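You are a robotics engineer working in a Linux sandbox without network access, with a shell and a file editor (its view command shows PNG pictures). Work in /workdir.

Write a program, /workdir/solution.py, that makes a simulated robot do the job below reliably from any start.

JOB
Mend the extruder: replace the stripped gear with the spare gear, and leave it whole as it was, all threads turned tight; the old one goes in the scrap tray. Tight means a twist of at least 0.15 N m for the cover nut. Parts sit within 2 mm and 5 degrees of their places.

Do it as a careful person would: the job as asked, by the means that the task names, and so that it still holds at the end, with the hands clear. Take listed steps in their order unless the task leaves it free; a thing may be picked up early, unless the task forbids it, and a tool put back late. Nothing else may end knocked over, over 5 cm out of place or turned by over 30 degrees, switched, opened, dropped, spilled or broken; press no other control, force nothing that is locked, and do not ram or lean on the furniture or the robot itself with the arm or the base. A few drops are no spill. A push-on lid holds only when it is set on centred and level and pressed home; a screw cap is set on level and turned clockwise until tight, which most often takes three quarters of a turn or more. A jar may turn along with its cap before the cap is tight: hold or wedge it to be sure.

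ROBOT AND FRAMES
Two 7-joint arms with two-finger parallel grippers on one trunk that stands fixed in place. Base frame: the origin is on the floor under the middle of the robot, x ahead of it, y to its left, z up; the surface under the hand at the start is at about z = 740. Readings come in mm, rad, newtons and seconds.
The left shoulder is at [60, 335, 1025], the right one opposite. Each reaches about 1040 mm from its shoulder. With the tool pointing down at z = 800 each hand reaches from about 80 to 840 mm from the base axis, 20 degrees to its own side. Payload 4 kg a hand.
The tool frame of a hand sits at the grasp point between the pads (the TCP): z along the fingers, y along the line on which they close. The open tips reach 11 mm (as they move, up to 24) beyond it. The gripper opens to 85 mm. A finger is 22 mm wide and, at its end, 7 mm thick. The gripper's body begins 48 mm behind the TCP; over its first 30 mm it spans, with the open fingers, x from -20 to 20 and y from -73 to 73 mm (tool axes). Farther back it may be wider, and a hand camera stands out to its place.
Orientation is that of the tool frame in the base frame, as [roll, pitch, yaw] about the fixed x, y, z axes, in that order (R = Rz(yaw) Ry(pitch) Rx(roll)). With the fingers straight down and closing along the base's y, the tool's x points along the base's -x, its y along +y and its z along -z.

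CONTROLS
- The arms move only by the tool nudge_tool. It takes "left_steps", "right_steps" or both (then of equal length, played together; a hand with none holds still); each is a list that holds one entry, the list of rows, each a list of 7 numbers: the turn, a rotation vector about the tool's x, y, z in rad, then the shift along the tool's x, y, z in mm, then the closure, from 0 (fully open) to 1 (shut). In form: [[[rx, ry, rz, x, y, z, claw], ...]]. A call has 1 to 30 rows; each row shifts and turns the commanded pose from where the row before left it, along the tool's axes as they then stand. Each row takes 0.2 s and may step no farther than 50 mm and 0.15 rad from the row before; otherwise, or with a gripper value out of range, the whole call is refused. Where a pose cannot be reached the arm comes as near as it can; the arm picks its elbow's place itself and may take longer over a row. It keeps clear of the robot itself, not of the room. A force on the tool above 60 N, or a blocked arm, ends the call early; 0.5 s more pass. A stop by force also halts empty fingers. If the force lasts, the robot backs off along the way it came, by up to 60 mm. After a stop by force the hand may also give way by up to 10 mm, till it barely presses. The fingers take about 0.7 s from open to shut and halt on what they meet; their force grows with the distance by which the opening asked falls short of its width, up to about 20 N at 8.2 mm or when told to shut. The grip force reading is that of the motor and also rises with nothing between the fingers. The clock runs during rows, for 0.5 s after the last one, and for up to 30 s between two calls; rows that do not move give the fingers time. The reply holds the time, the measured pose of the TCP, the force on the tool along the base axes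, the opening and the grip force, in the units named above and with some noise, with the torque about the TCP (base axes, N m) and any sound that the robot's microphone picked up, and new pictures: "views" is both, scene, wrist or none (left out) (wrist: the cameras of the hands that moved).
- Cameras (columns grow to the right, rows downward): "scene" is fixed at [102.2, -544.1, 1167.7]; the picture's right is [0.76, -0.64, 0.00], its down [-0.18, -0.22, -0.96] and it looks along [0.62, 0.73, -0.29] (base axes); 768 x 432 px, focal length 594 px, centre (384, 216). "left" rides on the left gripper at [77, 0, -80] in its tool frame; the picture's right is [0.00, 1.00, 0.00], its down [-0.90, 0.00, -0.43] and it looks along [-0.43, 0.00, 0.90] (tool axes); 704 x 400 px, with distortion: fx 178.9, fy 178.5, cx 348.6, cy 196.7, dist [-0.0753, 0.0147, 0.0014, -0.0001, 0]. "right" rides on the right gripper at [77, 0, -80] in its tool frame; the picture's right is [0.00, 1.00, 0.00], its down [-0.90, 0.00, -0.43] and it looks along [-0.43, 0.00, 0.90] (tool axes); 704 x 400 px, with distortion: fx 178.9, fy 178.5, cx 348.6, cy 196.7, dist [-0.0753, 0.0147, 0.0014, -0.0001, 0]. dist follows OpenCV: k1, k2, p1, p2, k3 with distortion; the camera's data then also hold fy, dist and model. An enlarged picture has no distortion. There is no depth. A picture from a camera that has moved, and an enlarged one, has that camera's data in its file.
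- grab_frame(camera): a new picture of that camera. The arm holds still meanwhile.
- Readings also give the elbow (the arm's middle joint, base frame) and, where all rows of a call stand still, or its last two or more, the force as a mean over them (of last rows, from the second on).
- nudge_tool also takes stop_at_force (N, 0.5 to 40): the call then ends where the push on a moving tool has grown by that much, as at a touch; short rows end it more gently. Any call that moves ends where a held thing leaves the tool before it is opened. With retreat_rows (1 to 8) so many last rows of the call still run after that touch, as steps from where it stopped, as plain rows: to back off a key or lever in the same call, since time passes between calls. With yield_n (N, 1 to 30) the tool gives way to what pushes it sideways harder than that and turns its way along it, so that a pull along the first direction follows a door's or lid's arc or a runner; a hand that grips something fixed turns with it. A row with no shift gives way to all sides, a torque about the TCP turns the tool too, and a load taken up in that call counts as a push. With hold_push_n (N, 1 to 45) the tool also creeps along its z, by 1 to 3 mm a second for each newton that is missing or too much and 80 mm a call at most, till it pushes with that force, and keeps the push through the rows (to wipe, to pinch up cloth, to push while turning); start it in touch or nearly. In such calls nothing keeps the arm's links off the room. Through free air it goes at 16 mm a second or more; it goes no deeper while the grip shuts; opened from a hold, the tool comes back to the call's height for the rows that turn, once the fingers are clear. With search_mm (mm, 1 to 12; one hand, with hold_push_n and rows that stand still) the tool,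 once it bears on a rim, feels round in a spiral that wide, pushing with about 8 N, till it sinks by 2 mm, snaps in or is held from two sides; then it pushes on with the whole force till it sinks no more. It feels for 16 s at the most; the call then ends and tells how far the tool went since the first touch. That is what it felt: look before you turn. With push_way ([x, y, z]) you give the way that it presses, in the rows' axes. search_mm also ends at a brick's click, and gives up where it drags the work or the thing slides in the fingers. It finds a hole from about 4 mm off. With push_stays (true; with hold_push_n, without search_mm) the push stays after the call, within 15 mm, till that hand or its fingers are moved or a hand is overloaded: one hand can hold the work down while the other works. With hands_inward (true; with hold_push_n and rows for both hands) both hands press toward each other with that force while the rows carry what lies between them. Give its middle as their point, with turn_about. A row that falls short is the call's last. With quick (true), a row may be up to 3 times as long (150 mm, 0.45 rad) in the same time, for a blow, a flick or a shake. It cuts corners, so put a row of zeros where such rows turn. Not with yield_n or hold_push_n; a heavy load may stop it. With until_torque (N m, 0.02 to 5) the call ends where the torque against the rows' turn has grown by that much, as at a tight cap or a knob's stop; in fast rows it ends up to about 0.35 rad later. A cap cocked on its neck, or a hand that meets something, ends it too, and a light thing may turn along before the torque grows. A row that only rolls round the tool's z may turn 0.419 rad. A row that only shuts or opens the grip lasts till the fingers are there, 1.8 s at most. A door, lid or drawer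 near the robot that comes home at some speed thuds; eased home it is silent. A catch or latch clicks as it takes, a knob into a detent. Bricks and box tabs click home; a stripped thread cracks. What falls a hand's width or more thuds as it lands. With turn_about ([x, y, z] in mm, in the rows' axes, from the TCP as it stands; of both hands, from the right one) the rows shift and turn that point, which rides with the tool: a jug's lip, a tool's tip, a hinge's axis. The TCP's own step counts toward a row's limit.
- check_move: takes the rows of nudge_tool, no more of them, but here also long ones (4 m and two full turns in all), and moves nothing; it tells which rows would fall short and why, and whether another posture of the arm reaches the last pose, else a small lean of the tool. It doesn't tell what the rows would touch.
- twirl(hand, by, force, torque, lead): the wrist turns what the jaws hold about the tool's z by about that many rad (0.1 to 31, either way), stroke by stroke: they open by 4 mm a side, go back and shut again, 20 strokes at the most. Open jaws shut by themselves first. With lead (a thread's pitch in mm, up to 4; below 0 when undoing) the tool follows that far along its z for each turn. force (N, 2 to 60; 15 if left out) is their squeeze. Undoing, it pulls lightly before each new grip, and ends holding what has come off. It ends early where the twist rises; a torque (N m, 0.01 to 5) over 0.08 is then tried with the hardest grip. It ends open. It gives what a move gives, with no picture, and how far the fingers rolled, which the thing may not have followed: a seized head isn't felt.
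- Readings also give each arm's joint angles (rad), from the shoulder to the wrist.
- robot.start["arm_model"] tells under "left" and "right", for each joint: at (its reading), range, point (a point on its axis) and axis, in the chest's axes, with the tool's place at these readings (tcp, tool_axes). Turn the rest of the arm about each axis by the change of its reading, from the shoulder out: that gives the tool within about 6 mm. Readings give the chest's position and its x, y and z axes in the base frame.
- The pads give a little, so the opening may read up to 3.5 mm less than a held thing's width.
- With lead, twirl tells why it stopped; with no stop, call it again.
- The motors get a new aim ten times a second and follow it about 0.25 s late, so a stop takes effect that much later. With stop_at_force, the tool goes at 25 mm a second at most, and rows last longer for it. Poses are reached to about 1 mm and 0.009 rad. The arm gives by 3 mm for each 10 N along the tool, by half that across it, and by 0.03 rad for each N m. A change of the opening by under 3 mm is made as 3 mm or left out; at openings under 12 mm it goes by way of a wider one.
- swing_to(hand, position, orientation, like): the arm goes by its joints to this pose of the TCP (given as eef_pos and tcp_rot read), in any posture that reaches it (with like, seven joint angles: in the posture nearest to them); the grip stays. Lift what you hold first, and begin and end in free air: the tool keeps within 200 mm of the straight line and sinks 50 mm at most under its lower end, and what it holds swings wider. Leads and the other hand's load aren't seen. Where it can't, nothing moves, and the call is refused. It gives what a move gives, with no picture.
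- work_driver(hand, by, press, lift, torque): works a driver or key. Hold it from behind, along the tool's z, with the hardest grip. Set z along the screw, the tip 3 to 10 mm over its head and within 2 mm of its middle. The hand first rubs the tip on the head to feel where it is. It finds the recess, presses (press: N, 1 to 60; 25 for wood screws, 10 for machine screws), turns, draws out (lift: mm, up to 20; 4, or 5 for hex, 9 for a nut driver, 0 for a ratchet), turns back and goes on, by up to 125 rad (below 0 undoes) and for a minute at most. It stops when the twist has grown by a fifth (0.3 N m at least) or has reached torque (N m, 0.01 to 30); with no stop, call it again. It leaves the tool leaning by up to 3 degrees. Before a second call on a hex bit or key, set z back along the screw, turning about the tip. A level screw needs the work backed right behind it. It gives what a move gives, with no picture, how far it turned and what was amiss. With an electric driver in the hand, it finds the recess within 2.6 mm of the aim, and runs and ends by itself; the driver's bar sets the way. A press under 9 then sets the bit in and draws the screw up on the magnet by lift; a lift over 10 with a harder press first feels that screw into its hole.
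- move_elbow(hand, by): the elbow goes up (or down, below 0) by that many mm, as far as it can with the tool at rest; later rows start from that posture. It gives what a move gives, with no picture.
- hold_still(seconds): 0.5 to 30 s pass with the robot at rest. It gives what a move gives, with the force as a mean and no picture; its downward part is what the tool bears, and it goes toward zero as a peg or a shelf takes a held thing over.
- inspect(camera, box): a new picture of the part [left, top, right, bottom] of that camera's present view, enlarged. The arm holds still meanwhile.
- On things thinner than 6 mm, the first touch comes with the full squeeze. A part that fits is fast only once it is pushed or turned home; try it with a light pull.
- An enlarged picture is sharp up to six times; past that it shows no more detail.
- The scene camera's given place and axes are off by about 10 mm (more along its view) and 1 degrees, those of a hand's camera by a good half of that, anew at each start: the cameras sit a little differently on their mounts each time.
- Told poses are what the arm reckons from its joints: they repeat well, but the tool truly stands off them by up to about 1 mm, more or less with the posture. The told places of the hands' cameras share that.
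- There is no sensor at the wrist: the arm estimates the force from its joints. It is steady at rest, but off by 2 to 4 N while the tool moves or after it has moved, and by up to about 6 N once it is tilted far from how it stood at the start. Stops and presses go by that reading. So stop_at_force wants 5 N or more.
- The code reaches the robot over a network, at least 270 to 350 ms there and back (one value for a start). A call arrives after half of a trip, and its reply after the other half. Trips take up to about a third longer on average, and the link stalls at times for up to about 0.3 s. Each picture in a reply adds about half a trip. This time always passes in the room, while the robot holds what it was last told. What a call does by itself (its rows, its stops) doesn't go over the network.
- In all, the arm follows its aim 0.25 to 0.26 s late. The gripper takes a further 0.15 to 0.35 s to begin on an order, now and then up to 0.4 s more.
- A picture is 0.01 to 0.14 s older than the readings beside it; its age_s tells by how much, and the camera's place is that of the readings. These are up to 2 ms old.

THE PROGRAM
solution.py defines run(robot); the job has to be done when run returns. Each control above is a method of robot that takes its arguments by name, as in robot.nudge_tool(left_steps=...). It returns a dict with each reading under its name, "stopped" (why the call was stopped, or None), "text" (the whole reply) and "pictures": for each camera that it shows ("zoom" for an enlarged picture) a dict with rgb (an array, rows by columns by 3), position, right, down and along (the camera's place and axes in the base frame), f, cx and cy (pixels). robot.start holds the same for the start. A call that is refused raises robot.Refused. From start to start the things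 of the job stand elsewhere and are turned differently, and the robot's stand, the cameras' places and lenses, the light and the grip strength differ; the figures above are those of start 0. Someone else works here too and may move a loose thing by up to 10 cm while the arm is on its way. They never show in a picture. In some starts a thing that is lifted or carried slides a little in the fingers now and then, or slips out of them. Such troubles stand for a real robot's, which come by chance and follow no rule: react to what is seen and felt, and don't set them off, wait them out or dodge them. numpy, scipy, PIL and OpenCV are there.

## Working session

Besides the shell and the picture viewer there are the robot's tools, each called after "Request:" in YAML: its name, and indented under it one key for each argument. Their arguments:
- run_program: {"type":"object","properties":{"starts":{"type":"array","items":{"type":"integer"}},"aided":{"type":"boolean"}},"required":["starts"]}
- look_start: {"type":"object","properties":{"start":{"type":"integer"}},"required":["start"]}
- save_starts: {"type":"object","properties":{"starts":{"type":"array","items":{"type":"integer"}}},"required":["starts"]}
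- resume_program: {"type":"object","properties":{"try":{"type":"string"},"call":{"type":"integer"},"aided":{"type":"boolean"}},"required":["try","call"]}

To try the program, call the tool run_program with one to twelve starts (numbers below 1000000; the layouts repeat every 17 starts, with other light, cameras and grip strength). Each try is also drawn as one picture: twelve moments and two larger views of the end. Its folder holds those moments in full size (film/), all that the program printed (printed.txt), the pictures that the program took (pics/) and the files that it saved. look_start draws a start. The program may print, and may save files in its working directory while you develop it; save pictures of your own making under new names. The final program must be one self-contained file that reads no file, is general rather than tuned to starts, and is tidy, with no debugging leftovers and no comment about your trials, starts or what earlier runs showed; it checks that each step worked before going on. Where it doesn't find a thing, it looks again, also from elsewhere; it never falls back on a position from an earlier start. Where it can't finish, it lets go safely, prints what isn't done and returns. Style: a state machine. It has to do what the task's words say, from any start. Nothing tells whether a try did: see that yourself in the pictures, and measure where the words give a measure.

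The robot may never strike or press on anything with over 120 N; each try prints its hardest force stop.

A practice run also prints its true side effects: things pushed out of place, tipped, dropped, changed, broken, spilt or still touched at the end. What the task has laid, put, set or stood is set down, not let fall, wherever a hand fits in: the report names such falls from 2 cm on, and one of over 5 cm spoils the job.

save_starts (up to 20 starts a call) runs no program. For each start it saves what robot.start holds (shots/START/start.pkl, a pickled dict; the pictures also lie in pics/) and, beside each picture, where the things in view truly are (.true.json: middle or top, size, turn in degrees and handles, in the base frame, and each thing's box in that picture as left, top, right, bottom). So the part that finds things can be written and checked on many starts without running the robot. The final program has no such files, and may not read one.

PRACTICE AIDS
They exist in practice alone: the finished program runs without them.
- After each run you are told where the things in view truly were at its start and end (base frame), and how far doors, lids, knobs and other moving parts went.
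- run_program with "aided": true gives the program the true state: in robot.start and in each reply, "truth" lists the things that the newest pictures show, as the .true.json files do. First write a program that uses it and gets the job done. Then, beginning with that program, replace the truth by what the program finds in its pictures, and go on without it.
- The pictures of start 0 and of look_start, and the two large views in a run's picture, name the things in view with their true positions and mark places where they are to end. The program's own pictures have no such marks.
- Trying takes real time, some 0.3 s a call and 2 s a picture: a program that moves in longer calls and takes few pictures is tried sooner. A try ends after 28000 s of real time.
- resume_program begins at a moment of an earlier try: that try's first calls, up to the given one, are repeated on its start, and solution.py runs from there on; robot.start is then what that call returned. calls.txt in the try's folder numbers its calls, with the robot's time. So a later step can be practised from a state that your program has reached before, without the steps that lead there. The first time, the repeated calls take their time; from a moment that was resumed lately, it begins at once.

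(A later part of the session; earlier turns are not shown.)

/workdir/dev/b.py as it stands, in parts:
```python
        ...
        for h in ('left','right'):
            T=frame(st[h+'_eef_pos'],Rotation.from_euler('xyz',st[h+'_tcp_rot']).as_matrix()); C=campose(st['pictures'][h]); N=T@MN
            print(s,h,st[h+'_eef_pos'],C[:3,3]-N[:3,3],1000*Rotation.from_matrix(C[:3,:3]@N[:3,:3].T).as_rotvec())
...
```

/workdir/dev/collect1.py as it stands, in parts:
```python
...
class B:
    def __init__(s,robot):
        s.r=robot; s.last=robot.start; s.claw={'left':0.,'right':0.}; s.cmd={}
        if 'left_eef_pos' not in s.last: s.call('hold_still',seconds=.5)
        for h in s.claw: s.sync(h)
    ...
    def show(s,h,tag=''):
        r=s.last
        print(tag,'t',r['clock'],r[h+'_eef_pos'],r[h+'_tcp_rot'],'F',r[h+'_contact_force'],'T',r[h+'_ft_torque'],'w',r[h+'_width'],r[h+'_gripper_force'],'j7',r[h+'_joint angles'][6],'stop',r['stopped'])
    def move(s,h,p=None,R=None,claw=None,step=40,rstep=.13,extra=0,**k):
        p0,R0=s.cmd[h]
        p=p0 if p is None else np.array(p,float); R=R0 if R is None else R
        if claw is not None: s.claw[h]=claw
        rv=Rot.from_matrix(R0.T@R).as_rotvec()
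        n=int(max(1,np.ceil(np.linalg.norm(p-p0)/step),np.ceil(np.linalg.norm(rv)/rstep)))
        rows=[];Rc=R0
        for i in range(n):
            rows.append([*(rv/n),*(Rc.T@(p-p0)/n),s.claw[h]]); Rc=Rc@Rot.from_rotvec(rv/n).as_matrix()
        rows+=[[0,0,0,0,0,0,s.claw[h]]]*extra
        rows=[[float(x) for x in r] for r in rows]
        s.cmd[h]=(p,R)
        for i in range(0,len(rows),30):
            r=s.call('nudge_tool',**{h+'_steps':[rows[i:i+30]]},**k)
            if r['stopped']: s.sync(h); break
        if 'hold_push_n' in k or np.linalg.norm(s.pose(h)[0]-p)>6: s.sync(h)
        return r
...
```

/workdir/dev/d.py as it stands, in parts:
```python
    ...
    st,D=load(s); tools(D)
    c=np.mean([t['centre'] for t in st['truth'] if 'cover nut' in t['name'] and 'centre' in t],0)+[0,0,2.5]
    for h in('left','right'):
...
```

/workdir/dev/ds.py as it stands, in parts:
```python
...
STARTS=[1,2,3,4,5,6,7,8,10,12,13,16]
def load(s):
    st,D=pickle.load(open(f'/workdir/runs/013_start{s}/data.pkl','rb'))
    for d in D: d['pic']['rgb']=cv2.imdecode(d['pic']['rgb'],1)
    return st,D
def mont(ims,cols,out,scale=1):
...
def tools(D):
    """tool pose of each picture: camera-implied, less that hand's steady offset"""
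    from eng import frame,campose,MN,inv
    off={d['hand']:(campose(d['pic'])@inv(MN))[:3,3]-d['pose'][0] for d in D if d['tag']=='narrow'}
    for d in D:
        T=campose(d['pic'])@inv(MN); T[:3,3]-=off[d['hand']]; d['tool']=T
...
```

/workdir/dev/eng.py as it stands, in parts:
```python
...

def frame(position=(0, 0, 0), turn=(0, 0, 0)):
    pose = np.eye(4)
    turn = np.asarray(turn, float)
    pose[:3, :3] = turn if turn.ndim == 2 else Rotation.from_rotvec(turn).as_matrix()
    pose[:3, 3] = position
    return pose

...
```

```bash
cd /workdir/dev; cat > e.py <<'E'
import json,glob
for s in range(17):
    T=[]
    for f in glob.glob(f'../shots/{s}/pics/*.true.json'):
        t=json.load(open(f)); T+=t if isinstance(t,list) else t.get('things',t)
    g=lambda n:[t for t in T if t['name']==n and 'centre' in t]
    print(s,*[(g(n)[0]['centre'][:2],g(n)[0]['yaw']) if g(n) else None for n in ('extruder cover','spare gear','scrap tray','extruder leaflet')],g('extruder leaflet')[0]['size'] if s==1 else '')
E
python e.py; cat ../runs/009_start0/printed.txt ../runs/010_start0/printed.txt ../runs/011_start0/printed.txt | grep -v truth | cut -c1-330 | head -50
```

```text
0 ([631.0, 23.0], -90.0) ([706.0, -97.0], -147.0) ([594.0, 160.0], 170.0) None 
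1 ([581.0, -76.0], -90.0) ([605.0, -215.0], 43.0) ([561.0, 58.0], -92.0) ([813.0, 52.0], -83.0) [420.0, 193.0, 265.0]
2 ([631.0, -126.0], -90.0) ([706.0, -243.0], 172.0) ([631.0, 89.0], -90.0) None 
3 ([681.0, -76.0], -90.0) ([665.0, 32.0], -109.0) ([681.0, 139.0], -90.0) None 
4 ([681.0, -26.0], -90.0) ([790.0, -192.0], 173.0) ([725.0, 103.0], 116.0) None 
5 ([631.0, -76.0], -90.0) ([707.0, -247.0], -8.0) ([631.0, 139.0], -90.0) None 
6 ([631.0, -26.0], -90.0) ([623.0, -120.0], 135.0) ([658.0, 100.0], -18.0) None 
7 ([581.0, 74.0], -90.0) ([399.0, 96.0], -85.0) ([581.0, 289.0], -90.0) ([815.0, 203.0], -94.0) 
8 ([631.0, -26.0], -90.0) ([707.0, 11.0], -39.0) ([649.0, 112.0], -88.0) None 
9 ([631.0, -26.0], -90.0) ([687.0, -120.0], -24.0) ([631.0, 189.0], -90.0) None 
10 ([681.0, 23.0], -90.0) ([524.0, 112.0], 4.0) ([634.0, 153.0], -162.0) None 
11 ([631.0, 24.0], -90.0) ([505.0, 56.0], -10.0) ([631.0, 239.0], -90.0) None 
12 ([681.0, -76.0], -90.0) ([551.0, -32.0], -99.0) ([681.0, 139.0], -90.0) None 
13 ([681.0, -26.0], -90.0) ([492.0, -105.0], -142.0) None None 
14 ([631.0, 24.0], -90.0) ([470.0, -69.0], 162.0) ([631.0, 239.0], -90.0) None 
15 ([631.0, -26.0], -90.0) ([698.0, -148.0], -94.0) ([631.0, 189.0], -90.0) None 
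16 ([581.0, -77.0], -90.0) ([392.0, -244.0], -178.0) ([581.0, 139.0], -90.0) None 
 t 894.7 [631.8, -21.0, 859.5] [-3.133, 0.008, -2.616] F [-0.1, -0.2, -1.8] T [0.02, 0.11, 0.02] w 33.7 0.1 j7 -2.876 stop None
free t 896.2 [631.9, -21.0, 859.6] [-3.133, 0.008, -2.616] F [-0.1, 0.0, -1.6] T [-0.02, 0.12, 0.02] w 33.7 0.0 j7 -2.876 stop None
shut t 899.1 [632.0, -21.3, 859.7] [-3.133, 0.008, -2.616] F [0.6, -1.4, -1.5] T [0.01, 0.16, -0.04] w 22.1 19.5 j7 -2.876 stop None
turn t 901.9 [632.1, -21.3, 859.7] [-3.133, 0.011, -2.627] F [0.6, 0.1, -1.8] T [-0.04, 0.12, 0.14] w 22.1 19.8 j7 -2.885 stop None
turn t 904.8 [632.1, -21.3, 859.7] [-3.133, 0.01, -2.649] F [0.0, -0.5, -1.9] T [-0.11, 0.19, 0.06] w 22.1 19.4 j7 -2.906 stop None
turn t 907.5 [632.0, -21.3, 859.7] [-3.131, 0.012, -2.667] F [2.4, -1.6, -1.9] T [-0.06, 0.19, 0.12] w 22.1 20.2 j7 -2.923 stop None
turn t 910.4 [632.0, -21.4, 859.6] [-3.135, 0.009, -2.693] F [2.0, -1.8, -1.4] T [-0.1, 0.14, 0.17] w 22.1 20.1 j7 -2.946 stop None
turn t 913.1 [631.9, -21.5, 859.6] [-3.135, 0.01, -2.714] F [-0.4, -1.0, -1.2] T [-0.04, 0.07, 0.13] w 22.1 19.5 j7 -2.965 stop None
turn t 915.7 [632.0, -21.4, 859.6] [-3.133, 0.01, -2.73] F [0.0, -0.8, -1.0] T [0.05, 0.08, 0.13] w 22.1 19.4 j7 -2.981 stop None
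turn t 918.6 [631.9, -21.4, 859.6] [-3.131, 0.012, -2.747] F [2.6, -1.5, -1.0] T [0.07, 0.12, 0.08] w 22.1 19.9 j7 -2.997 stop None
turn t 921.2 [631.9, -21.5, 859.6] [-3.131, 0.011, -2.768] F [1.8, -2.8, -1.2] T [0.16, 0.05, 0.1] w 21.8 19.9 j7 -3.018 stop None
   nut [([631.0, -22.0, 837.0], -129.0)]
open t 924.6 [632.0, -21.1, 859.5] [-3.133, 0.011, -2.768] F [-0.2, -1.2, -1.3] T [0.11, -0.04, 0.15] w 32.6 0.1 j7 -3.018 stop None
twirl 0.25 t 953.5 [631.7, -22.2, 859.8] [-3.128, -0.014, -0.539] F [0.4, -0.7, -2.4] T [0.08, 0.17, -0.04] w 32.6 0.0 j7 -0.981 stop None
   |fingers rolled: 3.002 | strokes: 3
   nut [([631.0, -22.0, 837.0], -130.0)]
twirl 0.30 t 975.4 [631.5, -22.2, 859.7] [-3.121, 0.003, -1.442] F [0.0, -0.6, -1.5] T [0.12, 0.15, 0.09] w 33.3 0.1 j7 -1.798 stop None
   |fingers rolled: 3.002 | strokes: 3
   nut [([631.0, -22.0, 837.0], -132.0)]
twirl 0.40 t 995.2 [631.6, -21.7, 860.0] [-3.133, 0.019, -2.348] F [-0.4, -0.2, -1.9] T [0.03, -0.01, 0.15] w 33.3 0.0 j7 -2.621 stop None
   |fingers rolled: 3.002 | strokes: 2
   nut [([631.0, -22.0, 837.0], -133.0)]
twirl 0.55 t 1019.6 [631.1, -22.5, 860.0] [-3.131, 0.021, -2.21] F [0.2, 0.3, -1.6] T [-0.1, 0.23, 0.16] w 34.0 0.1 j7 -2.492 stop None
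   |fingers rolled: 3.002 | strokes: 3
   nut [([631.0, -22.0, 837.0], -133.0)]
twirl 0.80 t 1044.8 [631.2, -21.8, 860.6] [-3.131, 0.016, -2.07] F [0.5, -0.1, -1.0] T [-0.04, 0.26, 0.1] w 33.7 0.1 j7 -2.37 stop None
   |fingers rolled: 3.002 | strokes: 3
   nut [([631.0, -22.0, 837.0], -134.0)]
twirl 1.20 t 1068.9 [631.1, -22.0, 861.0] [-3.131, 0.011, -1.929] F [-0.4, -0.9, -2.4] T [-0.03, 0.14, 0.17] w 32.6 0.1 j7 -2.244 stop None
   |fingers rolled: 3.002 | strokes: 3
   nut [([631.0, -22.0, 837.0], -135.0)]
   nut [([631.0, -22.0, 837.0], -129.0)]
 t 896.2 [631.2, -21.8, 855.2] [-3.134, 0.008, -2.616] F [0.3, -0.1, -0.6] T [-0.07, 0.2, 0.15] w 33.7 0.2 j7 -2.873 stop None
 t 900.8 [631.5, -21.7, 855.5] [3.14, -0.012, 0.389] F [-0.2, 0.3, -1.0] T [-0.11, 0.2, 0.08] w 33.7 0.0 j7 -0.457 stop None
claw t 901.9 [631.4, -21.7, 855.5] [3.14, -0.012, 0.389] F [-0.2, 0.3, -1.1] T [-0.11, 0.19, 0.09] w 33.7 0.1 j7 -0.457 stop None
0.62 T [0.03, 0.14, 0.14, -0.03, 0.04, 0.1, 0.09, 0.08, 0.03, 0.09, 0.04, 0.11] mean 0.072 w 33.7
   nut [([631.0, -22.0, 837.0], -129.0)]
claw t 921.4 [630.9, -21.8, 854.9] [-3.136, -0.012, -0.335] F [-0.8, -1.1, -1.0] T [-0.14, 0.07, 0.16] w 22.1 19.7 j7 -1.136 stop None
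1.0 T [0.28, 0.19, 0.32, 0.31, 0.22, 0.28, 0.21, 0.14, 0.11, 0.28, 0.2, 0.23] mean 0.231 w 22.1
   nut [([631.0, -22.0, 837.0], -131.0)]
claw t 940.5 [631.1, -21.6, 855.4] [-3.133, -0.009, -1.053] F [0.0, -0.5, -1.1] T [-0.05, 0.15, 0.09] w 32.3 0.1 j7 -1.799 stop None
0.62 T [-0.04, 0.11, 0.15, 0.05, 0.04, 0.01, 0.04, 0.06, 0.17, 0.13, -0.02, 0.04] mean 0.062 w 32.3
   nut [([631.0, -22.0, 837.0], -131.0)]
until 0.62 0.1 turned 0.155 T 0.05 0.08 stopped in row 7 (right hand): the torque grew by the amount
until 0.62 0.15 turned 0.599 T 0.08 0.19 
until 0.62 0.2 turned 0.597 T 0.06 -0.03 
until 0.62 0.25 turned 0.597 T 0.09 -0.06 
until 0.62 0.3 turned 0.607 T -0.04 0.1 
until 0.62 0.4 turned 0.597 T 0.08 0.09 
   nut [([631.0, -22.0, 837.0], -131.0)]
```

```bash
cd /workdir; ls runs/008_start0/film runs/013_start8/film; python - <<'E'
import cv2,glob,numpy as np
f=sorted(glob.glob('runs/013_start8/film/*'))
ims=[cv2.imread(x) for x in f]; print([i.shape for i in ims])
E
```

```text
runs/008_start0/film:
00_467s.png
01_492s.png
02_518s.png
03_549s.png
04_578s.png
05_609s.png
06_609s.png
07_699s.png
08_770s.png
09_832s.png
10_876s.png
11_878s.png

runs/013_start8/film:
00_0s.png
01_6s.png
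02_13s.png
03_13s.png
04_20s.png
05_26s.png
06_31s.png
07_37s.png
08_43s.png
09_43s.png
10_49s.png
11_49s.png
[(400, 640, 3), (400, 640, 3), (400, 640, 3), (400, 640, 3), (400, 640, 3), (400, 640, 3), (400, 640, 3), (400, 640, 3), (400, 640, 3), (400, 640, 3), (400, 640, 3), (400, 640, 3)]
```

View /workdir/runs/013_start8/film.png

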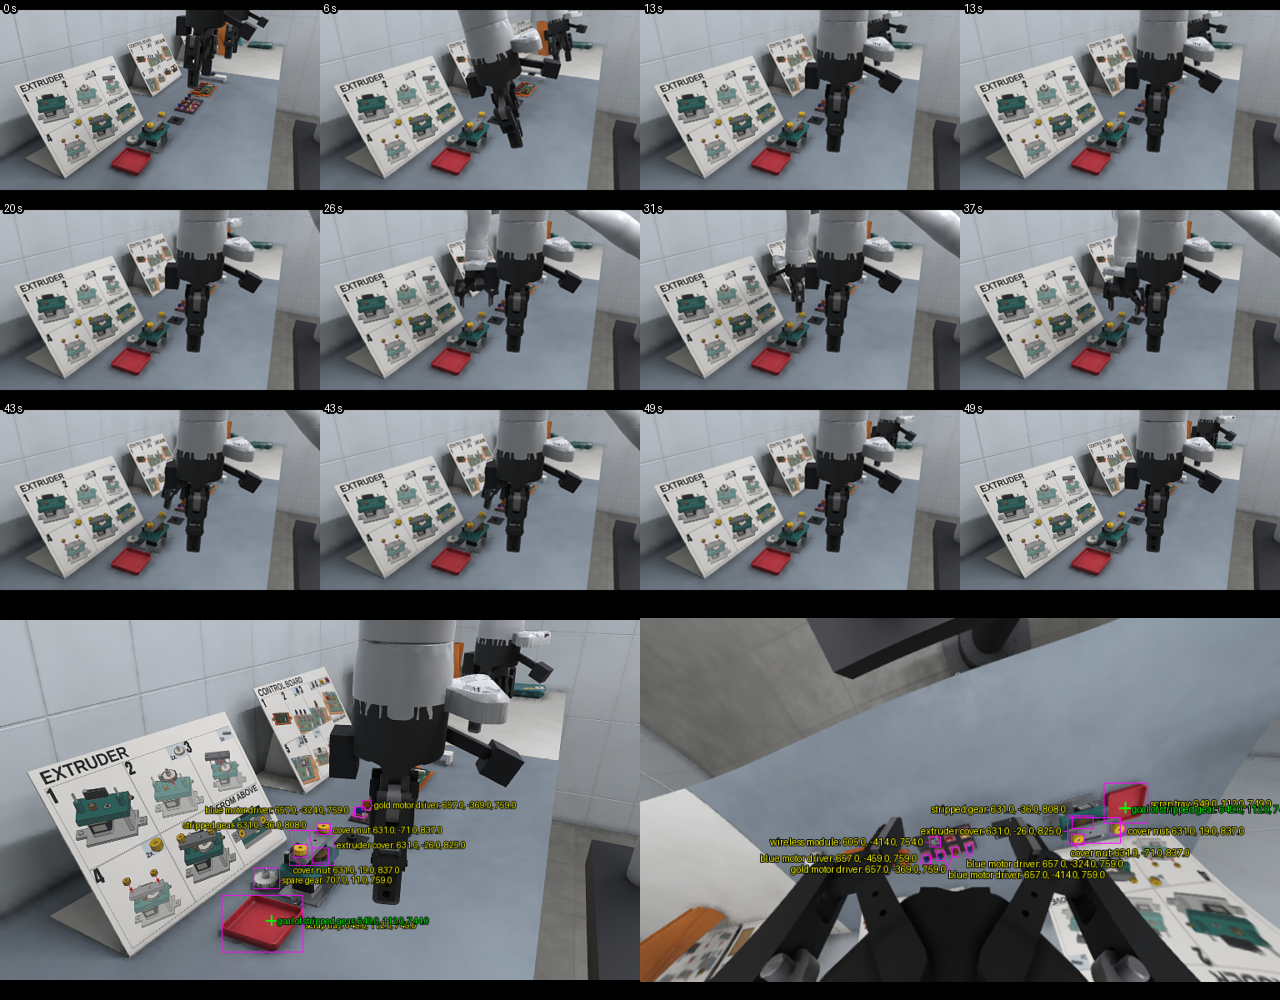

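```bash
cd /workdir/dev; cat > main.py <<'E'
"""Mend the extruder: swap the stripped gear for the spare and close it up again.

Lengths are in mm and angles in rad; a pose is a 4 x 4 matrix.  Parts are found by
their colour in wide views and then measured by fitting their outlines to enlarged
pictures of the hand cameras, which are first calibrated on the hands' own fingers.
"""
from collections import Counter
from functools import lru_cache

import cv2
import numpy as np
from numpy import pi
from numpy.linalg import inv, norm
from scipy.spatial.transform import Rotation

X, Y, Z = np.eye(3)

TABLE_Z = 740.0       # first guess; the extruder's measured height replaces it
TRAVEL_HEIGHT = 162   # of the tool over the table: any load clears the extruder
REACH = 724           # from the shoulder to the wrist
WRIST = 309           # from the wrist to the tool's centre
PAD_DEPTH = 18        # from the tool's centre to the part of the pads that grips
PITCH = 0.8           # of the studs' thread
THREAD = 4.8          # how far a nut runs down until it sits
TIGHT = 0.15          # N m
TRIES = 6             # setbacks that one state may meet


class Setback(Exception):
    """A step did not work out; the state that it belongs to may be tried again."""


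# ------------------------------------------------------------------ poses

def frame(position=(0, 0, 0), turn=(0, 0, 0)):
    """The pose at a position, turned by a rotation vector or matrix."""
    turn = np.asarray(turn, float)
    pose = np.eye(4)
    pose[:3, :3] = turn if turn.ndim == 2 else Rotation.from_rotvec(turn).as_matrix()
    pose[:3, 3] = position
    return pose


def apply(pose, points):
    return np.asarray(points, float) @ pose[:3, :3].T + pose[:3, 3]


def spin(angle):
    return frame(turn=Z * angle)


def raised(pose, height):
    return frame(Z * height) @ pose


def wrapped(angle):
    return (angle + pi) % (2 * pi) - pi


def yaw_of(pose):
    return np.arctan2(-pose[0, 1], pose[1, 1])


def lean_of(pose):
    return np.arccos(min(1.0, abs(pose[2, 2])))


def gap(first, second):
    """The level distance between two poses."""
    return norm(first[:2, 3] - second[:2, 3])


def pointing_down(position, yaw=0.0, tilt=0.0):
    """A tool pose; at yaw 0 the camera is on the robot's side and a tilt below 0 lowers it."""
    return frame(position, Z * yaw) @ np.diag([-1.0, 1, -1, 1]) @ frame(turn=Y * tilt)


def spans(x=0, y=0, z=0, roll=0, pitch=0, yaw=0):
    """How far a pose may be off along and about its own axes, as one twist for each way."""
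    twists = np.diag([x, y, z, roll, pitch, yaw]).astype(float)
    return twists[twists.any(axis=1)]


def twisted(pose, twists, points):
    """Where a body's points lie after each of many twists of its pose."""
    turns = pose[:3, :3] @ Rotation.from_rotvec(twists[:, 3:]).as_matrix()
    return points @ turns.transpose(0, 2, 1) + apply(pose, twists[:, :3])[:, None]


# ------------------------------------------------------------------ shapes
# An outline has one row for each edge point: its place, the edge's direction, and
# 1 or -1 if the tint is stronger or weaker on its left, or 0 if either may be so.
# A box is a pair of opposite corners.

def edge(corners, sign, spacing=np.inf, closed=False):
    corners = np.asarray(corners, float)
    rows = []
    for start, end in zip(corners if closed else corners[:-1], np.roll(corners, -1, 0)):
        length = norm(end - start)
        count = max(1, int(length / spacing))
        rows += [[*(start + (end - start) * (i + 0.5) / count), *((end - start) / length), sign]
                 for i in range(count)]
    return np.array(rows)


def circle(radius, z, count, x=0.0):
    angles = np.arange(count) * 2 * pi / count
    return np.column_stack([x + radius * np.cos(angles), radius * np.sin(angles), np.full(count, z)])


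def oblong(length, width, z):
    return np.array([[1, 1, 1], [-1, 1, 1], [-1, -1, 1], [1, -1, 1]]) * [length / 2, width / 2, z]


def fingertip(width):
    """How far the fingers reach beyond the tool's centre at an opening."""
    return np.sqrt(57.15 ** 2 - (width / 2 - 5.8) ** 2) - 33.55


def pad_outline(width):
    tip, y = fingertip(width), width / 2
    base = tip - 37.5
    lines = [((11, y + 1.6, base + 1), (11, y + 1.6, tip - 6), -1, 1.5),
             ((11, y + 6.6, base + 1), (11, y + 6.6, tip - 15), 1, 1.5),
             ((11, y + 2.1, base), (11, y + 6.1, base), 1, 0.7),
             ((10.1, y + 0.5, tip - 2.05), (10.1, y + 6.1, tip - 2.05), 0, 0.7),
             ((5, y, tip), (-5, y, tip), -1, 1.5),
             ((-11, y, tip - 6), (-11, y, base + 8), -1, 1.5)]
    return np.vstack([edge(np.array([start, end]) * [1, side, 1], sign * side, spacing)
                      for start, end, sign, spacing in lines for side in (1, -1)])


def hand_boxes(width):
    """Pads, fingers, links and palm in the tool's frame."""
    tip, y = fingertip(width), width / 2
    half = np.array([[(-11, y + 0.5, tip - 38), (11, y + 6.6, tip)],
                     [(-7, y + 6.6, tip - 45), (7, y + 14, tip - 7)],
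                     [(-21, y - 2, tip - 65), (21, y + 12, tip - 47)],
                     [(-14, y + 6, -78), (14, min(y + 38, 73), tip - 41)],
                     [(-21, 0, -78), (21, y + 12, -48)]])
    return np.sort(np.vstack([half, half * [1, -1, 1]]), axis=1)


@lru_cache(None)
def hand_cloud(width):
    """Points all over the hand, its wrist and its camera."""
    boxes = [*hand_boxes(width), [(-58, -45, -130), (45, 45, -78)], [(45, -24, -130), (108, 24, -70)]]
    axes = [[np.linspace(low, high, 2 + int((high - low) / 9)) for low, high in zip(*box)] for box in boxes]
    return np.vstack([np.stack(np.meshgrid(*box), -1).reshape(-1, 3) for box in axes])


def screened(eye, points, pose, boxes):
    """Which points lie behind one of the boxes at a pose, as seen from the eye."""
    eye, points = apply(inv(pose), eye), apply(inv(pose), points)
    hits = (np.asarray(boxes, float)[:, :, None] - eye) / (points - eye + 1e-9)
    enter, leave = hits.min(1).max(-1), hits.max(1).min(-1)
    return ((enter < leave) & (enter > 0) & (enter < 1)).any(0)


# The extruder's frame lies on the table under the cover, with x along the row of
# studs and the gear's seat on its negative side.
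STUDS = (-45, 45)
SEAT = -10
EXTRUDER_BOXES = np.array([
    [(-82, -14, 0), (82, 14, 6)],         # feet
    [(-57, -33, 0), (57, 33, 57)],        # body and plate
    [(-72, -28, 0), (-57, -12, 56)],      # filament coupling
    [(-12, -38, 0), (41, -27, 82)],       # idler lever
    [(11, -9, 0), (29, 9, 69)],           # pinion
    *([(x - r, -r, 0), (x + r, r, top)] for x in STUDS for r, top in ((7.5, 80), (2.5, 102)))], float)


class Part:
    """A thing of the job: how it looks, how it is held, and where it is."""
    period = pi / 6      # a turn about its axis that changes nothing
    symmetry = 0.0       # a turn that leaves its footprint the same; 0 if that is round
    ways = (0.0,)        # turns of the grip about its axis that differ
    tilts = (0.0,)       # of the hand about the line on which it closes
    fit_yaw = 0.0        # how far a fit has to search in yaw

    def __init__(self, name, home=None):
        self.name = name
        self.home = home      # in the extruder's frame
        self.pose = None      # in the base frame, as last seen
        self.seated = False
        self.held = None      # in the tool's frame

    def grip(self, way, tilt):
        """The pose of the part in the tool's frame when it is held well."""
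        height = self.grip_z + 6 * abs(np.sin(tilt))
        return inv(pointing_down(Z * height, way, tilt) @ frame(-Z * PAD_DEPTH))

    @property
    def radius(self):
        return norm(np.vstack(self.footprint)[:, :2], axis=1).max()


class Nut(Part):
    """Its frame lies in the middle of the knurled head."""
    tint = (0.5, 0.5, -1.0)
    footprint = [circle(11, 0, 24)]
    box = [(-11, -11, -9.5), (11, 11, 4.6)]
    tilts = (0.0, -0.2, -0.35, 0.2, 0.35)
    width, opening, grip_z = 22, 38, -1.5
    tight = False

    @staticmethod
    def outline(eye, x=0.0):
        rims = np.vstack([circle(11.17, z, 48, x) for z in (4.55, -4.55)])
        ahead = (X * x - eye) / norm(X * x - eye)
        across = np.cross(ahead, X if abs(ahead[0]) < 0.9 else Y)
        rays = (rims - eye) @ np.column_stack([across, np.cross(ahead, across), ahead])
        hull = cv2.convexHull(np.float32(1000 * rays[:, :2] / rays[:, 2:]), None, True, False)
        return edge(rims[hull.ravel()], 1, 1.3, closed=True)

    @staticmethod
    def likeness(red, green, blue, bare):
        return (np.minimum(0.9 * red, green) - blue) / (red + 0.1) * 2 - 0.2


class Gear(Part):
    footprint = [circle(23, 0, 36)]
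    box = [(-24, -24, -19), (24, 24, 19)]
    period, fit_yaw = pi / 15, pi / 28
    tilts = (0.0, -0.12, -0.24, -0.36, -0.5, 0.12, 0.24, 0.36, 0.5)
    width, opening, grip_z = 14, 28, 5.5

    @staticmethod
    @lru_cache(None)
    def _outline():
        flanks = np.array([[(21.1, -1.6, -1.25), (23.65, -0.6, -1.25)], [(23.65, 0.6, -1.25), (21.1, 1.6, -1.25)]])
        teeth = [edge(apply(spin(k * pi / 15), flank), 1, 0.8) for k in range(30) for flank in flanks]
        return np.vstack([*teeth, edge(circle(6.9, 11.6, 40), 0, closed=True),
                          edge(circle(2.25, 20, 16), 0, closed=True)])

    def outline(self, eye):
        return self._outline()


class SpareGear(Gear):
    tint = (0.5, 0.4, 0.1)

    @staticmethod
    def likeness(red, green, blue, bare):
        return (np.minimum(red, np.minimum(green, blue * 1.2)) - 1.05) * 3


class OldGear(Gear):
    tint = (1.0, -0.2, -0.6)

    @staticmethod
    def likeness(red, green, blue, bare):
        shares = np.array([green, blue]) / (red + 0.01)
        return 1.5 - np.hypot((shares[0] - 0.68) / 0.12, (shares[1] - 0.42) / 0.2)


class Cover(Part):
    tint = (0.4, 0.4, 0.2)
    footprint = [oblong(112, 32, 0)]
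    box = [(-56, -16, -5), (56, 16, 5)]
    period, symmetry, fit_yaw = 2 * pi, pi, 0.15
    ways = (0.0, pi)
    tilts = (0.0, -0.2, 0.2)
    width, opening, grip_z = 32, 44, 1.2

    @staticmethod
    def outline(eye):
        top, bottom = oblong(112, 32, 5), oblong(112, 32, -5)
        rows = [edge(top, 0, 3, closed=True), edge(circle(6.5, 5, 48, SEAT), 1, closed=True),
                edge(circle(3.5, 5, 32, SEAT), -1, closed=True),
                *(edge(circle(3, 5, 28, x), -1, closed=True) for x in STUDS)]
        for start, end in zip(bottom, np.roll(bottom, -1, 0)):
            if np.cross(end - start, Z) @ (eye - start) > 0.15 * norm(end - start) * norm(eye - start):
                rows.append(edge([start, end], 0, 3))
        return np.vstack(rows)

    @staticmethod
    def likeness(red, green, blue, bare):
        return (1 - bare) * (abs(red - blue) < 0.35 * green) * (abs(green - 1.05) < 0.5)


class Tray(Part):
    """Its frame lies in the middle of the rim."""
    tint = (1.0, -0.5, -0.5)
    footprint = [oblong(100, 100, 0)]
    box = [(-50, -50, -18), (50, 50, 0)]
    symmetry, fit_yaw = pi / 2, 0.15
    floor = -14

    @staticmethod
    def outline(eye):
        rim, foot = oblong(100, 100, -1), oblong(98, 98, -16)
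        sides = []
        for k in range(4):
            near = np.cross(rim[(k + 1) % 4] - rim[k], Z) @ (eye - rim[k]) > 0.07 * 100 * eye[2]
            start, end = (foot if near else rim)[[k, (k + 1) % 4]]
            sides.append(edge([0.85 * start + 0.15 * end, 0.15 * start + 0.85 * end], 1, 2))
        return np.vstack(sides)

    @staticmethod
    def likeness(red, green, blue, bare):
        return (red - 1.8 * np.maximum(green, blue)) / (red + 0.1) * 4


class NutPair(Part):
    """Both nuts on their studs: the mark by which the extruder is found."""
    tint = Nut.tint
    footprint = [circle(11, 0, 24, x) for x in STUDS]
    box = [(-56, -16, -99.5), (56, 16, 4.6)]
    symmetry, fit_yaw = pi, 0.15
    likeness = staticmethod(Nut.likeness)

    @staticmethod
    def outline(eye):
        return np.vstack([Nut.outline(eye, x) for x in STUDS])


# ------------------------------------------------------------------ pictures

def sample(image, pixels):
    pixels = pixels.astype(np.float32)
    return cv2.remap(image, pixels[..., 0], pixels[..., 1], cv2.INTER_LINEAR)


class View:
    """An enlarged picture of a hand camera, with the hand as it stood."""

    def __init__(self, picture, tool, mount, width):
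        self.rgb = np.asarray(picture['rgb'], np.float32)
        self.focal = picture['f']
        self.centre = np.array([picture['cx'], picture['cy']])
        self.tool, self.camera, self.width = tool, tool @ mount, width
        self.screens = [(tool, hand_boxes(width))]
        self._slopes = {}

    def pixels(self, points):
        local = apply(inv(self.camera), points)
        return local[..., :2] / np.maximum(local[..., 2:], 1) * self.focal + self.centre

    def shows(self, points):
        pixels = self.pixels(points)
        seen = ((pixels > 3) & (pixels < np.array(self.rgb.shape[1::-1]) - 4)).all(-1)
        for pose, boxes in self.screens:
            seen[seen] = ~screened(self.camera[:3, 3], points[seen], pose, boxes)
        return seen

    def contrast(self, tint, blur, pixels, normals, signs):
        """The step of a tint across edges, in units of what grain and shading may cause."""
        if (tint, blur) not in self._slopes:
            image = cv2.GaussianBlur(self.rgb @ np.float32(tint), (0, 0), blur)
            slopes = np.dstack([cv2.Sobel(image, -1, 1, 0), cv2.Sobel(image, -1, 0, 1)]) * (blur + 0.6) / 3.2
            noise = 2 * np.median(norm(slopes, axis=2)) + 0.04 * np.median(self.rgb)
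            self._slopes[tint, blur] = slopes / noise
        steps = (sample(self._slopes[tint, blur], pixels) * normals).sum(-1)
        return np.where(signs == 0, abs(steps), steps * signs)

    def bare_table(self, points):
        """Which of these points on the table lie in its largest stretch without an edge."""
        image = np.log(cv2.GaussianBlur(self.rgb, (0, 0), 1.3) + 10)
        slopes = np.hypot(cv2.Sobel(image, -1, 1, 0), cv2.Sobel(image, -1, 0, 1)).mean(-1) / 8
        calm = np.uint8(slopes < max(0.008, 3.5 * np.percentile(slopes, 35)))
        labels = cv2.connectedComponents(cv2.erode(calm, np.ones((3, 3))), connectivity=4)[1]
        pixels = self.pixels(points).astype(np.float32)
        labels = cv2.remap(np.float32(labels), pixels[..., 0], pixels[..., 1], cv2.INTER_NEAREST).astype(int)
        labels *= self.shows(points)
        return labels == 1 + np.bincount(labels.ravel(), minlength=2)[1:].argmax()


class Fit:
    """Fits an outline to pictures: a random search within the leeway, then least squares."""

    def __init__(self, views, outline, tint, guess, leeway, search=True):
        self.views, self.outline, self.tint, self.guess, self.leeway = views, outline, tint, guess, leeway
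        self.amounts = np.zeros(len(leeway))
        self.quality = 0.0
        if search:
            self._search()
        for reach in (4, 3, 2.5, 2, 2, 2):
            self._refine(reach)

    @property
    def pose(self):
        twist = self.amounts @ self.leeway
        return self.guess @ frame(twist[:3], twist[3:])

    def _edges(self):
        """For each view the edge points that it shows, with their pixels, rates and normals."""
        pose = self.pose
        nudged = np.vstack([self.amounts, self.amounts + 0.01 * np.eye(len(self.amounts))])
        for view in self.views:
            whole = self.outline(apply(inv(pose), view.camera[:3, 3]), view)
            rows = whole[view.shows(apply(pose, whole[:, :3]))]
            if len(rows) > 0.25 * len(whole):
                pixels = view.pixels(twisted(self.guess, nudged @ self.leeway, rows[:, :3]))
                along = view.pixels(apply(pose, rows[:, :3] + 0.1 * rows[:, 3:6])) - pixels[0]
                normals = along[:, ::-1] * [1, -1] / (norm(along, axis=1, keepdims=True) + 1e-9)
                yield view, rows, pixels[0], 100 * (pixels[1:] - pixels[0]), normals

    def _search(self):
        random = np.random.default_rng(0)
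        tries = random.uniform(-1, 1, (4000, len(self.amounts)))
        for blur in (4, 2.5, 1.5):
            scores, pace = np.zeros(len(tries)), np.full(len(self.amounts), 1e-6)
            for view, rows, _, rates, normals in self._edges():
                some = slice(None, None, 1 + len(rows) // 250)
                pixels = view.pixels(twisted(self.guess, tries @ self.leeway, rows[some, :3]))
                steps = view.contrast(self.tint, blur, pixels, normals[some], rows[some, 6])
                scores += (steps / (1 + abs(steps))).sum(1)
                pace = np.maximum(pace, norm(rates, axis=2).mean(1))
            best = tries[np.argsort(-scores)[:25]]
            self.amounts = best[0]
            tries = np.repeat(best, 60, 0)
            tries = (tries + random.normal(size=tries.shape) * np.minimum(blur / pace, 0.4)).clip(-1.1, 1.1)
            tries[::60] = best

    def _refine(self, reach):
        offsets = np.arange(-reach - 0.5, reach + 0.6, 0.5)
        found = []
        for view, rows, pixels, rates, normals in self._edges():
            steps = view.contrast(self.tint, 1, pixels + offsets[:, None, None] * normals, normals, rows[:, 6])
            top = steps.argmax(0)
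            inner = top.clip(1, len(offsets) - 2)
            before, peak, after = (steps[inner + k, np.arange(len(top))] for k in (-1, 0, 1))
            misses = offsets[inner] + 0.25 * (top == inner) * (before - after) / (before - 2 * peak + after - 1e-6)
            weights = (top == inner) * peak.clip(0) ** 2 / (1 + peak ** 2)
            found.append(np.column_stack([misses, weights, (rates * normals).sum(-1).T]))
        if not found:
            self.quality = 0.0
            return
        found = np.vstack(found)
        misses, weights, rates = found[:, 0], found[:, 1], found[:, 2:]
        step = np.zeros(len(self.amounts))
        for _ in range(4):
            pull = rates.T * weights / (1 + (2.5 * (misses - rates @ step) / reach) ** 2)
            step = np.linalg.solve(pull @ rates + 4 * np.eye(len(step)), pull @ misses - 4 * self.amounts)
        self.amounts = self.amounts + step
        self.quality = float(np.mean((weights > 0.3) / (1 + ((misses - rates @ step) / 1.5) ** 2)))


def fit_part(views, part, guess, leeway):
    return Fit(views, lambda eye, view: part.outline(eye), part.tint, guess, leeway)


class Plan:
    """A map of the table in front of the robot."""
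    CELL = 2.0
    CORNER = np.array([220.0, -520.0])
    SHAPE = (380, 520)

    def __init__(self):
        self.bare = np.zeros(self.SHAPE, bool)

    def points(self, z):
        cells = np.moveaxis(np.indices(self.SHAPE), 0, -1)
        return np.dstack([self.CORNER + self.CELL * cells, np.full(self.SHAPE, z)])

    def at(self, image, points):
        cells = np.rint((points[..., :2] - self.CORNER) / self.CELL).astype(int).clip(0, np.array(self.SHAPE) - 1)
        return image[cells[..., 0], cells[..., 1]]

    def depth(self, mask):
        """How far each cell lies inside a mask."""
        return cv2.distanceTransform(np.uint8(mask), cv2.DIST_L2, 5) * self.CELL

    def backdrop(self):
        """How high things may stand where a wide stretch is not bare: the leaflets and the wall."""
        wide = self.depth(self.depth(~self.bare) < 100) < 100
        return 2 * self.depth(wide)

    def spots(self, view, part, table_z):
        """Poses at which a view seems to show a part standing on the table, the likeliest first."""
        bare = view.bare_table(self.points(table_z))
        self.bare |= bare
        if not bare.any():
            return []
        points = self.points(table_z - part.box[0][2])
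        colours = sample(view.rgb, view.pixels(points))
        colours /= np.median(sample(view.rgb, view.pixels(self.points(table_z)))[bare])
        like = part.likeness(*np.moveaxis(colours, -1, 0), bare).clip(0, 1) * view.shows(points)
        size = int(part.radius / self.CELL) + 20
        yaws = np.arange(0, part.symmetry - 0.01, pi / 18) if part.symmetry else [0.0]
        scores = []
        for yaw in yaws:
            shape = np.zeros((2 * size + 1, 2 * size + 1), np.uint8)
            corners = [apply(spin(yaw), polygon)[:, 1::-1] / self.CELL + size for polygon in part.footprint]
            cv2.fillPoly(shape, [np.int32(np.rint(polygon)) for polygon in corners], 1)
            distance = self.depth(shape == 0)
            rim, yard = (distance > 4) & (distance < 12), (distance > 12) & (distance < 36)
            score = cv2.filter2D(np.float32(like), -1, shape / shape.sum() - rim / rim.sum())
            scores.append(score * (cv2.filter2D(np.float32(bare), -1, yard / yard.sum()) > 0.06))
        best, poses = np.max(scores, 0), []
        while best.max() > 0.2 and len(poses) < 4:
            cell = np.unravel_index(best.argmax(), self.SHAPE)
            poses.append(frame(points[cell], Z * yaws[np.argmax(scores, 0)[cell]]))
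            best[norm(points - points[cell], axis=2) < 1.2 * part.radius] = 0
        return poses


# ------------------------------------------------------------------ the robot

class Link:
    """The robot's controls and its newest readings."""

    def __init__(self, robot):
        self.robot = robot
        self.readings = robot.start

    def call(self, control, **arguments):
        try:
            reply = getattr(self.robot, control)(**arguments)
        except self.robot.Refused as refusal:
            raise Setback(f'{control} was refused: {refusal}') from refusal
        if 'left_eef_pos' in reply:
            self.readings = reply
        return reply


class Arm:
    """One arm with its hand and camera.  Each move is reckoned from the measured pose."""

    def __init__(self, link, name):
        self.link, self.name = link, name
        self.side = 1 if name == 'left' else -1
        self.shoulder = np.array([60, 335 * self.side, 1025])
        self.claw = 0.0
        self.load = None        # the part in the fingers
        self.site = None        # the extruder's pose as this arm sees it
        self.lens = link.readings['pictures'][name]
        axes = np.column_stack([self.lens[axis] for axis in ('right', 'down', 'along')])
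        self.mount = inv(self.pose) @ frame(self.lens['position'], Rotation.from_matrix(axes).as_matrix())

    def reading(self, name):
        return self.link.readings[f'{self.name}_{name}']

    @property
    def pose(self):
        return frame(self.reading('eef_pos'), Rotation.from_euler('xyz', self.reading('tcp_rot')).as_matrix())

    def stretch(self, tool):
        return norm(apply(tool, -Z * WRIST) - self.shoulder)

    def winding(self, tool):
        """The yaw of a pose, counted from the near end of the wrist's range toward the far one."""
        return (self.side * yaw_of(tool) + 0.6) % (2 * pi) - 0.6

    def play(self, rows, **options):
        """Plays rows of turn and shift; tells why they were stopped, if they were."""
        rows = [[*map(float, row), self.claw] for row in rows]
        for first in range(0, len(rows), 30):
            reply = self.link.call('nudge_tool', **{f'{self.name}_steps': [rows[first:first + 30]]}, **options)
            self.check_load()
            if reply['stopped']:
                return reply['stopped']
        return None

    def check_load(self):
        part = self.load
        if part and self.reading('width') < part.width - 5:
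            part.pose, self.load = self.pose @ part.held, None
            raise Setback(f'the {part.name} left the fingers')

    def rows_to(self, target, step):
        change = inv(self.pose) @ target
        turn = Rotation.from_matrix(change[:3, :3]).as_rotvec()
        count = int(max(1, np.ceil(norm(change[:3, 3]) / step), np.ceil(norm(turn) / 0.14)))
        return [[*(turn / count), *apply(frame(turn=-turn * k / count), change[:3, 3] / count)]
                for k in range(count)]

    def move(self, target, step=35):
        """A straight move through free air."""
        stopped = self.play(self.rows_to(target, step))
        if stopped:
            raise Setback(f'the {self.name} arm was held up: {stopped}')

    def feel(self, target, force=6):
        """A slow straight move that ends at a touch; tells whether it did."""
        return self.play(self.rows_to(target, 3), stop_at_force=force) is not None

    def roll(self, angle, pace=0.4, **options):
        count = int(np.ceil(abs(angle) / pace))
        return self.play([[0, 0, angle / count, 0, 0, 0]] * count, **options) if count else None

    def wind_to(self, winding, slack=0.0):
        """Rolls the wrist the way that its last joint allows, unless it is near enough."""
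        guess = 2.45 - self.reading('joint angles')[6]
        angle = winding - guess - wrapped(self.winding(self.pose) - guess)
        if abs(angle) > slack:
            self.roll(-self.side * angle)

    def open(self, width):
        self.load = None
        self.claw = float(np.clip((85.2 - width) / 85.5, 0, 1))
        self.play([np.zeros(6)])

    def shut(self):
        self.claw = 1.0
        self.play([np.zeros(6)])

    def twirl(self, angle, **options):
        """Turns a nut; tells how far the fingers rolled and why they stopped."""
        reply = self.link.call('twirl', hand=self.name, by=float(angle), **options)
        gripping = self.reading('gripper_force') > 4
        self.claw = 1.0 if gripping else float(np.clip((85.2 - self.reading('width')) / 85.5, 0, 1))
        return reply['stopped']

    def look(self, point=None, radius=0, box=None):
        """An enlarged picture of a ball round a point, or of a box in the camera's picture."""
        self.link.call('hold_still', seconds=0.5)
        self.check_load()
        if box is None:
            local = apply(inv(self.pose @ self.mount), point)
            ray = local[:2] / max(local[2], 1)
            bend = 1 + self.lens['dist'][0] * min(ray @ ray, 2) + self.lens['dist'][1] * min(ray @ ray, 2) ** 2
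            size = np.array(self.lens['rgb'].shape[1::-1])
            half = size / size[1] * np.clip(self.lens['f'] * radius / max(local[2], 1), 34, size[1] / 2 - 1)
            middle = (ray * bend * self.lens['f'] + [self.lens['cx'], self.lens['cy']]).clip(half, size - half)
            box = [*(middle - half), *(middle + half)]
        reply = self.link.call('inspect', camera=self.name, box=[int(value) for value in box])
        return View(reply['pictures']['zoom'], self.pose, self.mount, self.reading('width'))

    def calibrate(self):
        """Finds where the camera truly sits from pictures of the pads at two openings."""
        views = []
        for width, radius in ((86, 44), (25, 27)):
            self.open(width)
            view = self.look(apply(self.pose, Z * (fingertip(width) - 20)), radius)
            view.camera, view.screens = self.mount, []
            views.append(view)
        ahead = self.mount[:3, 3] / norm(self.mount[:3, 3])
        leeway = np.vstack([[*(30 * ahead), 0, 0, 0], [*(20 * np.cross(ahead, Y)), 0, 0, 0],
                            spans(y=14, roll=0.03, pitch=0.03, yaw=0.03)])

        def fit_pads(guess, search):
            return Fit(views, lambda eye, view: pad_outline(view.width), (1 / 3,) * 3, guess, leeway, search)

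        fit = fit_pads(np.eye(4), True)
        for view in views[::-1]:
            fits = {}
            for view.width in view.width + np.linspace(-0.5, 0.5, 11):
                fits[view.width] = fit_pads(fit.pose, False)
            view.width, fit = max(fits.items(), key=lambda item: item[1].quality)
        if fit.quality < 0.7:
            raise Setback(f'the {self.name} camera does not show its fingers clearly')
        self.mount = inv(fit.pose) @ self.mount


# ------------------------------------------------------------------ the job

class Bench:
    """Knows where things are, and finds, fetches and places them."""

    def __init__(self, robot):
        self.link = Link(robot)
        self.arms = [Arm(self.link, name) for name in ('left', 'right')]
        self.active = None
        self.plan = Plan()
        self.backdrop = None
        self.site = None
        self.table_z = TABLE_Z
        self.nuts = [Nut('cover nut', frame((x, 0, 99.5))) for x in STUDS]
        self.cover = Cover('cover', frame((0, 0, 85)))
        self.old = OldGear('stripped gear', frame((SEAT, 0, 68)))
        self.spare = SpareGear('spare gear', self.old.home)
        self.tray = Tray('scrap tray')
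        self.parts = [*self.nuts, self.cover, self.old, self.spare, self.tray]
        self.random = np.random.default_rng(1)

    # -- getting about

    def rise(self, arm):
        height = self.table_z + TRAVEL_HEIGHT - arm.pose[2, 3]
        if height > 5:
            arm.move(raised(arm.pose, height))

    def stand_by(self, arm):
        self.rise(arm)
        rest = pointing_down((390, 300 * arm.side, self.table_z + 280), 0.5 * arm.side)
        arm.wind_to(arm.winding(rest), slack=1.5)
        arm.move(rest, step=45)

    def use(self, arm):
        """Gives the work space to one arm."""
        if self.active not in (None, arm):
            self.stand_by(self.active)
        self.active = arm

    def travel(self, arm, target):
        """Up, across and down to a pose."""
        self.use(arm)
        self.rise(arm)
        arm.wind_to(arm.winding(target), slack=1.5)
        over = raised(target, max(0, self.table_z + TRAVEL_HEIGHT - target[2, 3]))
        arm.move(over)
        if over[2, 3] > target[2, 3] + 1:
            arm.move(target)

    def viewpoint(self, arm, point, height, winding=0.3):
        """A pose of the tool at about a height over a point that is within reach and shows it."""
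        for back in range(0, 400, 10):
            tilt = -min(0.45, back / 250)
            tool = pointing_down(point + Z * height, arm.side * winding, tilt)
            toward = (arm.shoulder - point) * [1, 1, 0]
            tool = frame(toward / norm(toward) * back * 0.5) @ tool
            if arm.stretch(tool) < REACH - 12:
                break
        return tool

    def nearest_arm(self, point):
        """The arm that is at work if it reaches the point with ease, else the nearer one."""
        tool = pointing_down((*point[:2], self.table_z + TRAVEL_HEIGHT))
        if self.active and self.active.stretch(tool) < REACH - 12:
            return self.active
        return min(self.arms, key=lambda arm: arm.stretch(tool))

    # -- choosing poses

    def clearance(self, tool, part):
        """The least room between the opened hand and all that stands round a part."""
        points = apply(tool, hand_cloud(part.opening))
        heights = points[:, 2] - self.table_z
        behind = points[:, 0] > self.site[0, 3] + 50
        backdrop = self.plan.at(self.backdrop, points) * behind
        if (heights < backdrop + 0.3).any():
            return 0.0
        things = [(self.site, EXTRUDER_BOXES)]
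        things += [(other.pose, np.array([other.box])) for other in self.parts
                   if other is not part and other.pose is not None and not (other is self.tray and part is self.old)]
        room = np.inf
        for pose, boxes in things:
            local = apply(inv(pose), points[heights < 120])[:, None]
            outside = np.maximum(np.maximum(boxes[:, 0] - local, local - boxes[:, 1]), 0)
            room = min(room, norm(outside, axis=2).min(initial=np.inf))
        return room

    def best_tool(self, arm, part, pose, held):
        """The cost and the pose of the best way for an arm to have a part at a pose."""
        options = []
        for angle in np.arange(0, 2 * pi - 0.01, part.period):
            tool = pose @ spin(angle) @ inv(held)
            over = raised(tool, max(0, self.table_z + TRAVEL_HEIGHT - tool[2, 3]))
            stretch = max(arm.stretch(tool), arm.stretch(over) - 8)
            if stretch < REACH and 0.1 < arm.winding(tool) < 5 and lean_of(tool) < 1:
                cost = abs(arm.winding(tool) - 0.6) / 2 + 4 * lean_of(tool) + max(0, stretch - 690) / 40
                options.append((cost, tool))
        best = (np.inf, None)
        for cost, tool in sorted(options, key=lambda option: option[0]):
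            if cost < best[0]:
                room = self.clearance(tool, part)
                cost += 0.25 * max(0, 9 - room) if room > 1 else np.inf
                best = min(best, (cost, tool), key=lambda option: option[0])
        return best

    def choose_grip(self, part, goal=None, tilts=None):
        """The arm and the grip with which a part is best taken, and if possible put at a goal."""
        options = []
        for arm in self.arms:
            for way in part.ways:
                for tilt in tilts or part.tilts:
                    held = part.grip(way, tilt)
                    cost, tool = self.best_tool(arm, part, part.pose, held)
                    if tool is not None and goal is not None:
                        cost += min(50, self.best_tool(arm, part, goal, held)[0])
                    options.append((cost + 0.2 * (arm is not self.active), arm, tool, held))
        cost, arm, tool, held = min(options, key=lambda option: option[0])
        if tool is None:
            raise Setback(f'no hand can get at the {part.name}')
        return arm, tool, held

    def parking_place(self, arm, part):
        """A pose on bare table for the part in the hand: near, and well away from all else."""
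        points = self.plan.points(self.table_z - part.box[0][2])
        room = self.plan.depth(self.plan.bare)
        for other in self.parts:
            if other is not part and other.pose is not None:
                room = np.minimum(room, norm(points[..., :2] - other.pose[:2, 3], axis=2) - other.radius)
        beside = pointing_down((0, 0, self.table_z + TRAVEL_HEIGHT))[:3, 3] + Z * WRIST - arm.shoulder
        cost = (norm(points - arm.pose[:3, 3], axis=2) + 6 * np.maximum(0, part.radius + 55 - room)
                + 6 * np.maximum(0, norm(points * [1, 1, 0] + beside, axis=2) - REACH + 50))
        cost[room < part.radius + 15] = np.inf
        if np.isinf(cost.min()):
            raise Setback(f'there is no room for the {part.name}')
        return frame(points[np.unravel_index(cost.argmin(), cost.shape)], self.site[:3, :3])

    # -- seeing

    def screened_view(self, arm, part, pose, margin):
        view = arm.look(pose[:3, 3], part.radius + margin)
        if not part.seated and arm.site is not None:
            view.screens.append((arm.site, EXTRUDER_BOXES))
        return view

    def measure(self, arm, part, guess, slack, depth=1.0):
        """The pose of a part near a guess as the arm sees it from where it is, or None."""
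        view = self.screened_view(arm, part, guess, slack + 8)
        leeway = spans(slack, slack, depth, yaw=part.fit_yaw)
        fit = max((fit_part([view], part, guess @ spin(way), leeway) for way in part.ways), key=lambda f: f.quality)
        return fit.pose if fit.quality > 0.55 else None

    def overview(self, arm):
        size = np.array(arm.lens['rgb'].shape[1::-1])
        return arm.look(box=[*(size * [0.16, 0]), *(size * [0.84, 0.68])])

    def lookouts(self, part):
        """Arms and poses from which to search for a part, beginning near where it last was."""
        if part.pose is not None:
            point = np.array([*part.pose[:2, 3], self.table_z])
            arm = self.nearest_arm(point)
            yield arm, self.viewpoint(arm, point + X * 30, TRAVEL_HEIGHT + 40)
        middle = self.site[:3, 3]
        for shift, height, winding in (((-150, 110), 280, 0.3), ((70, 70), 220, 0.3), ((70, 60), 200, 4.7),
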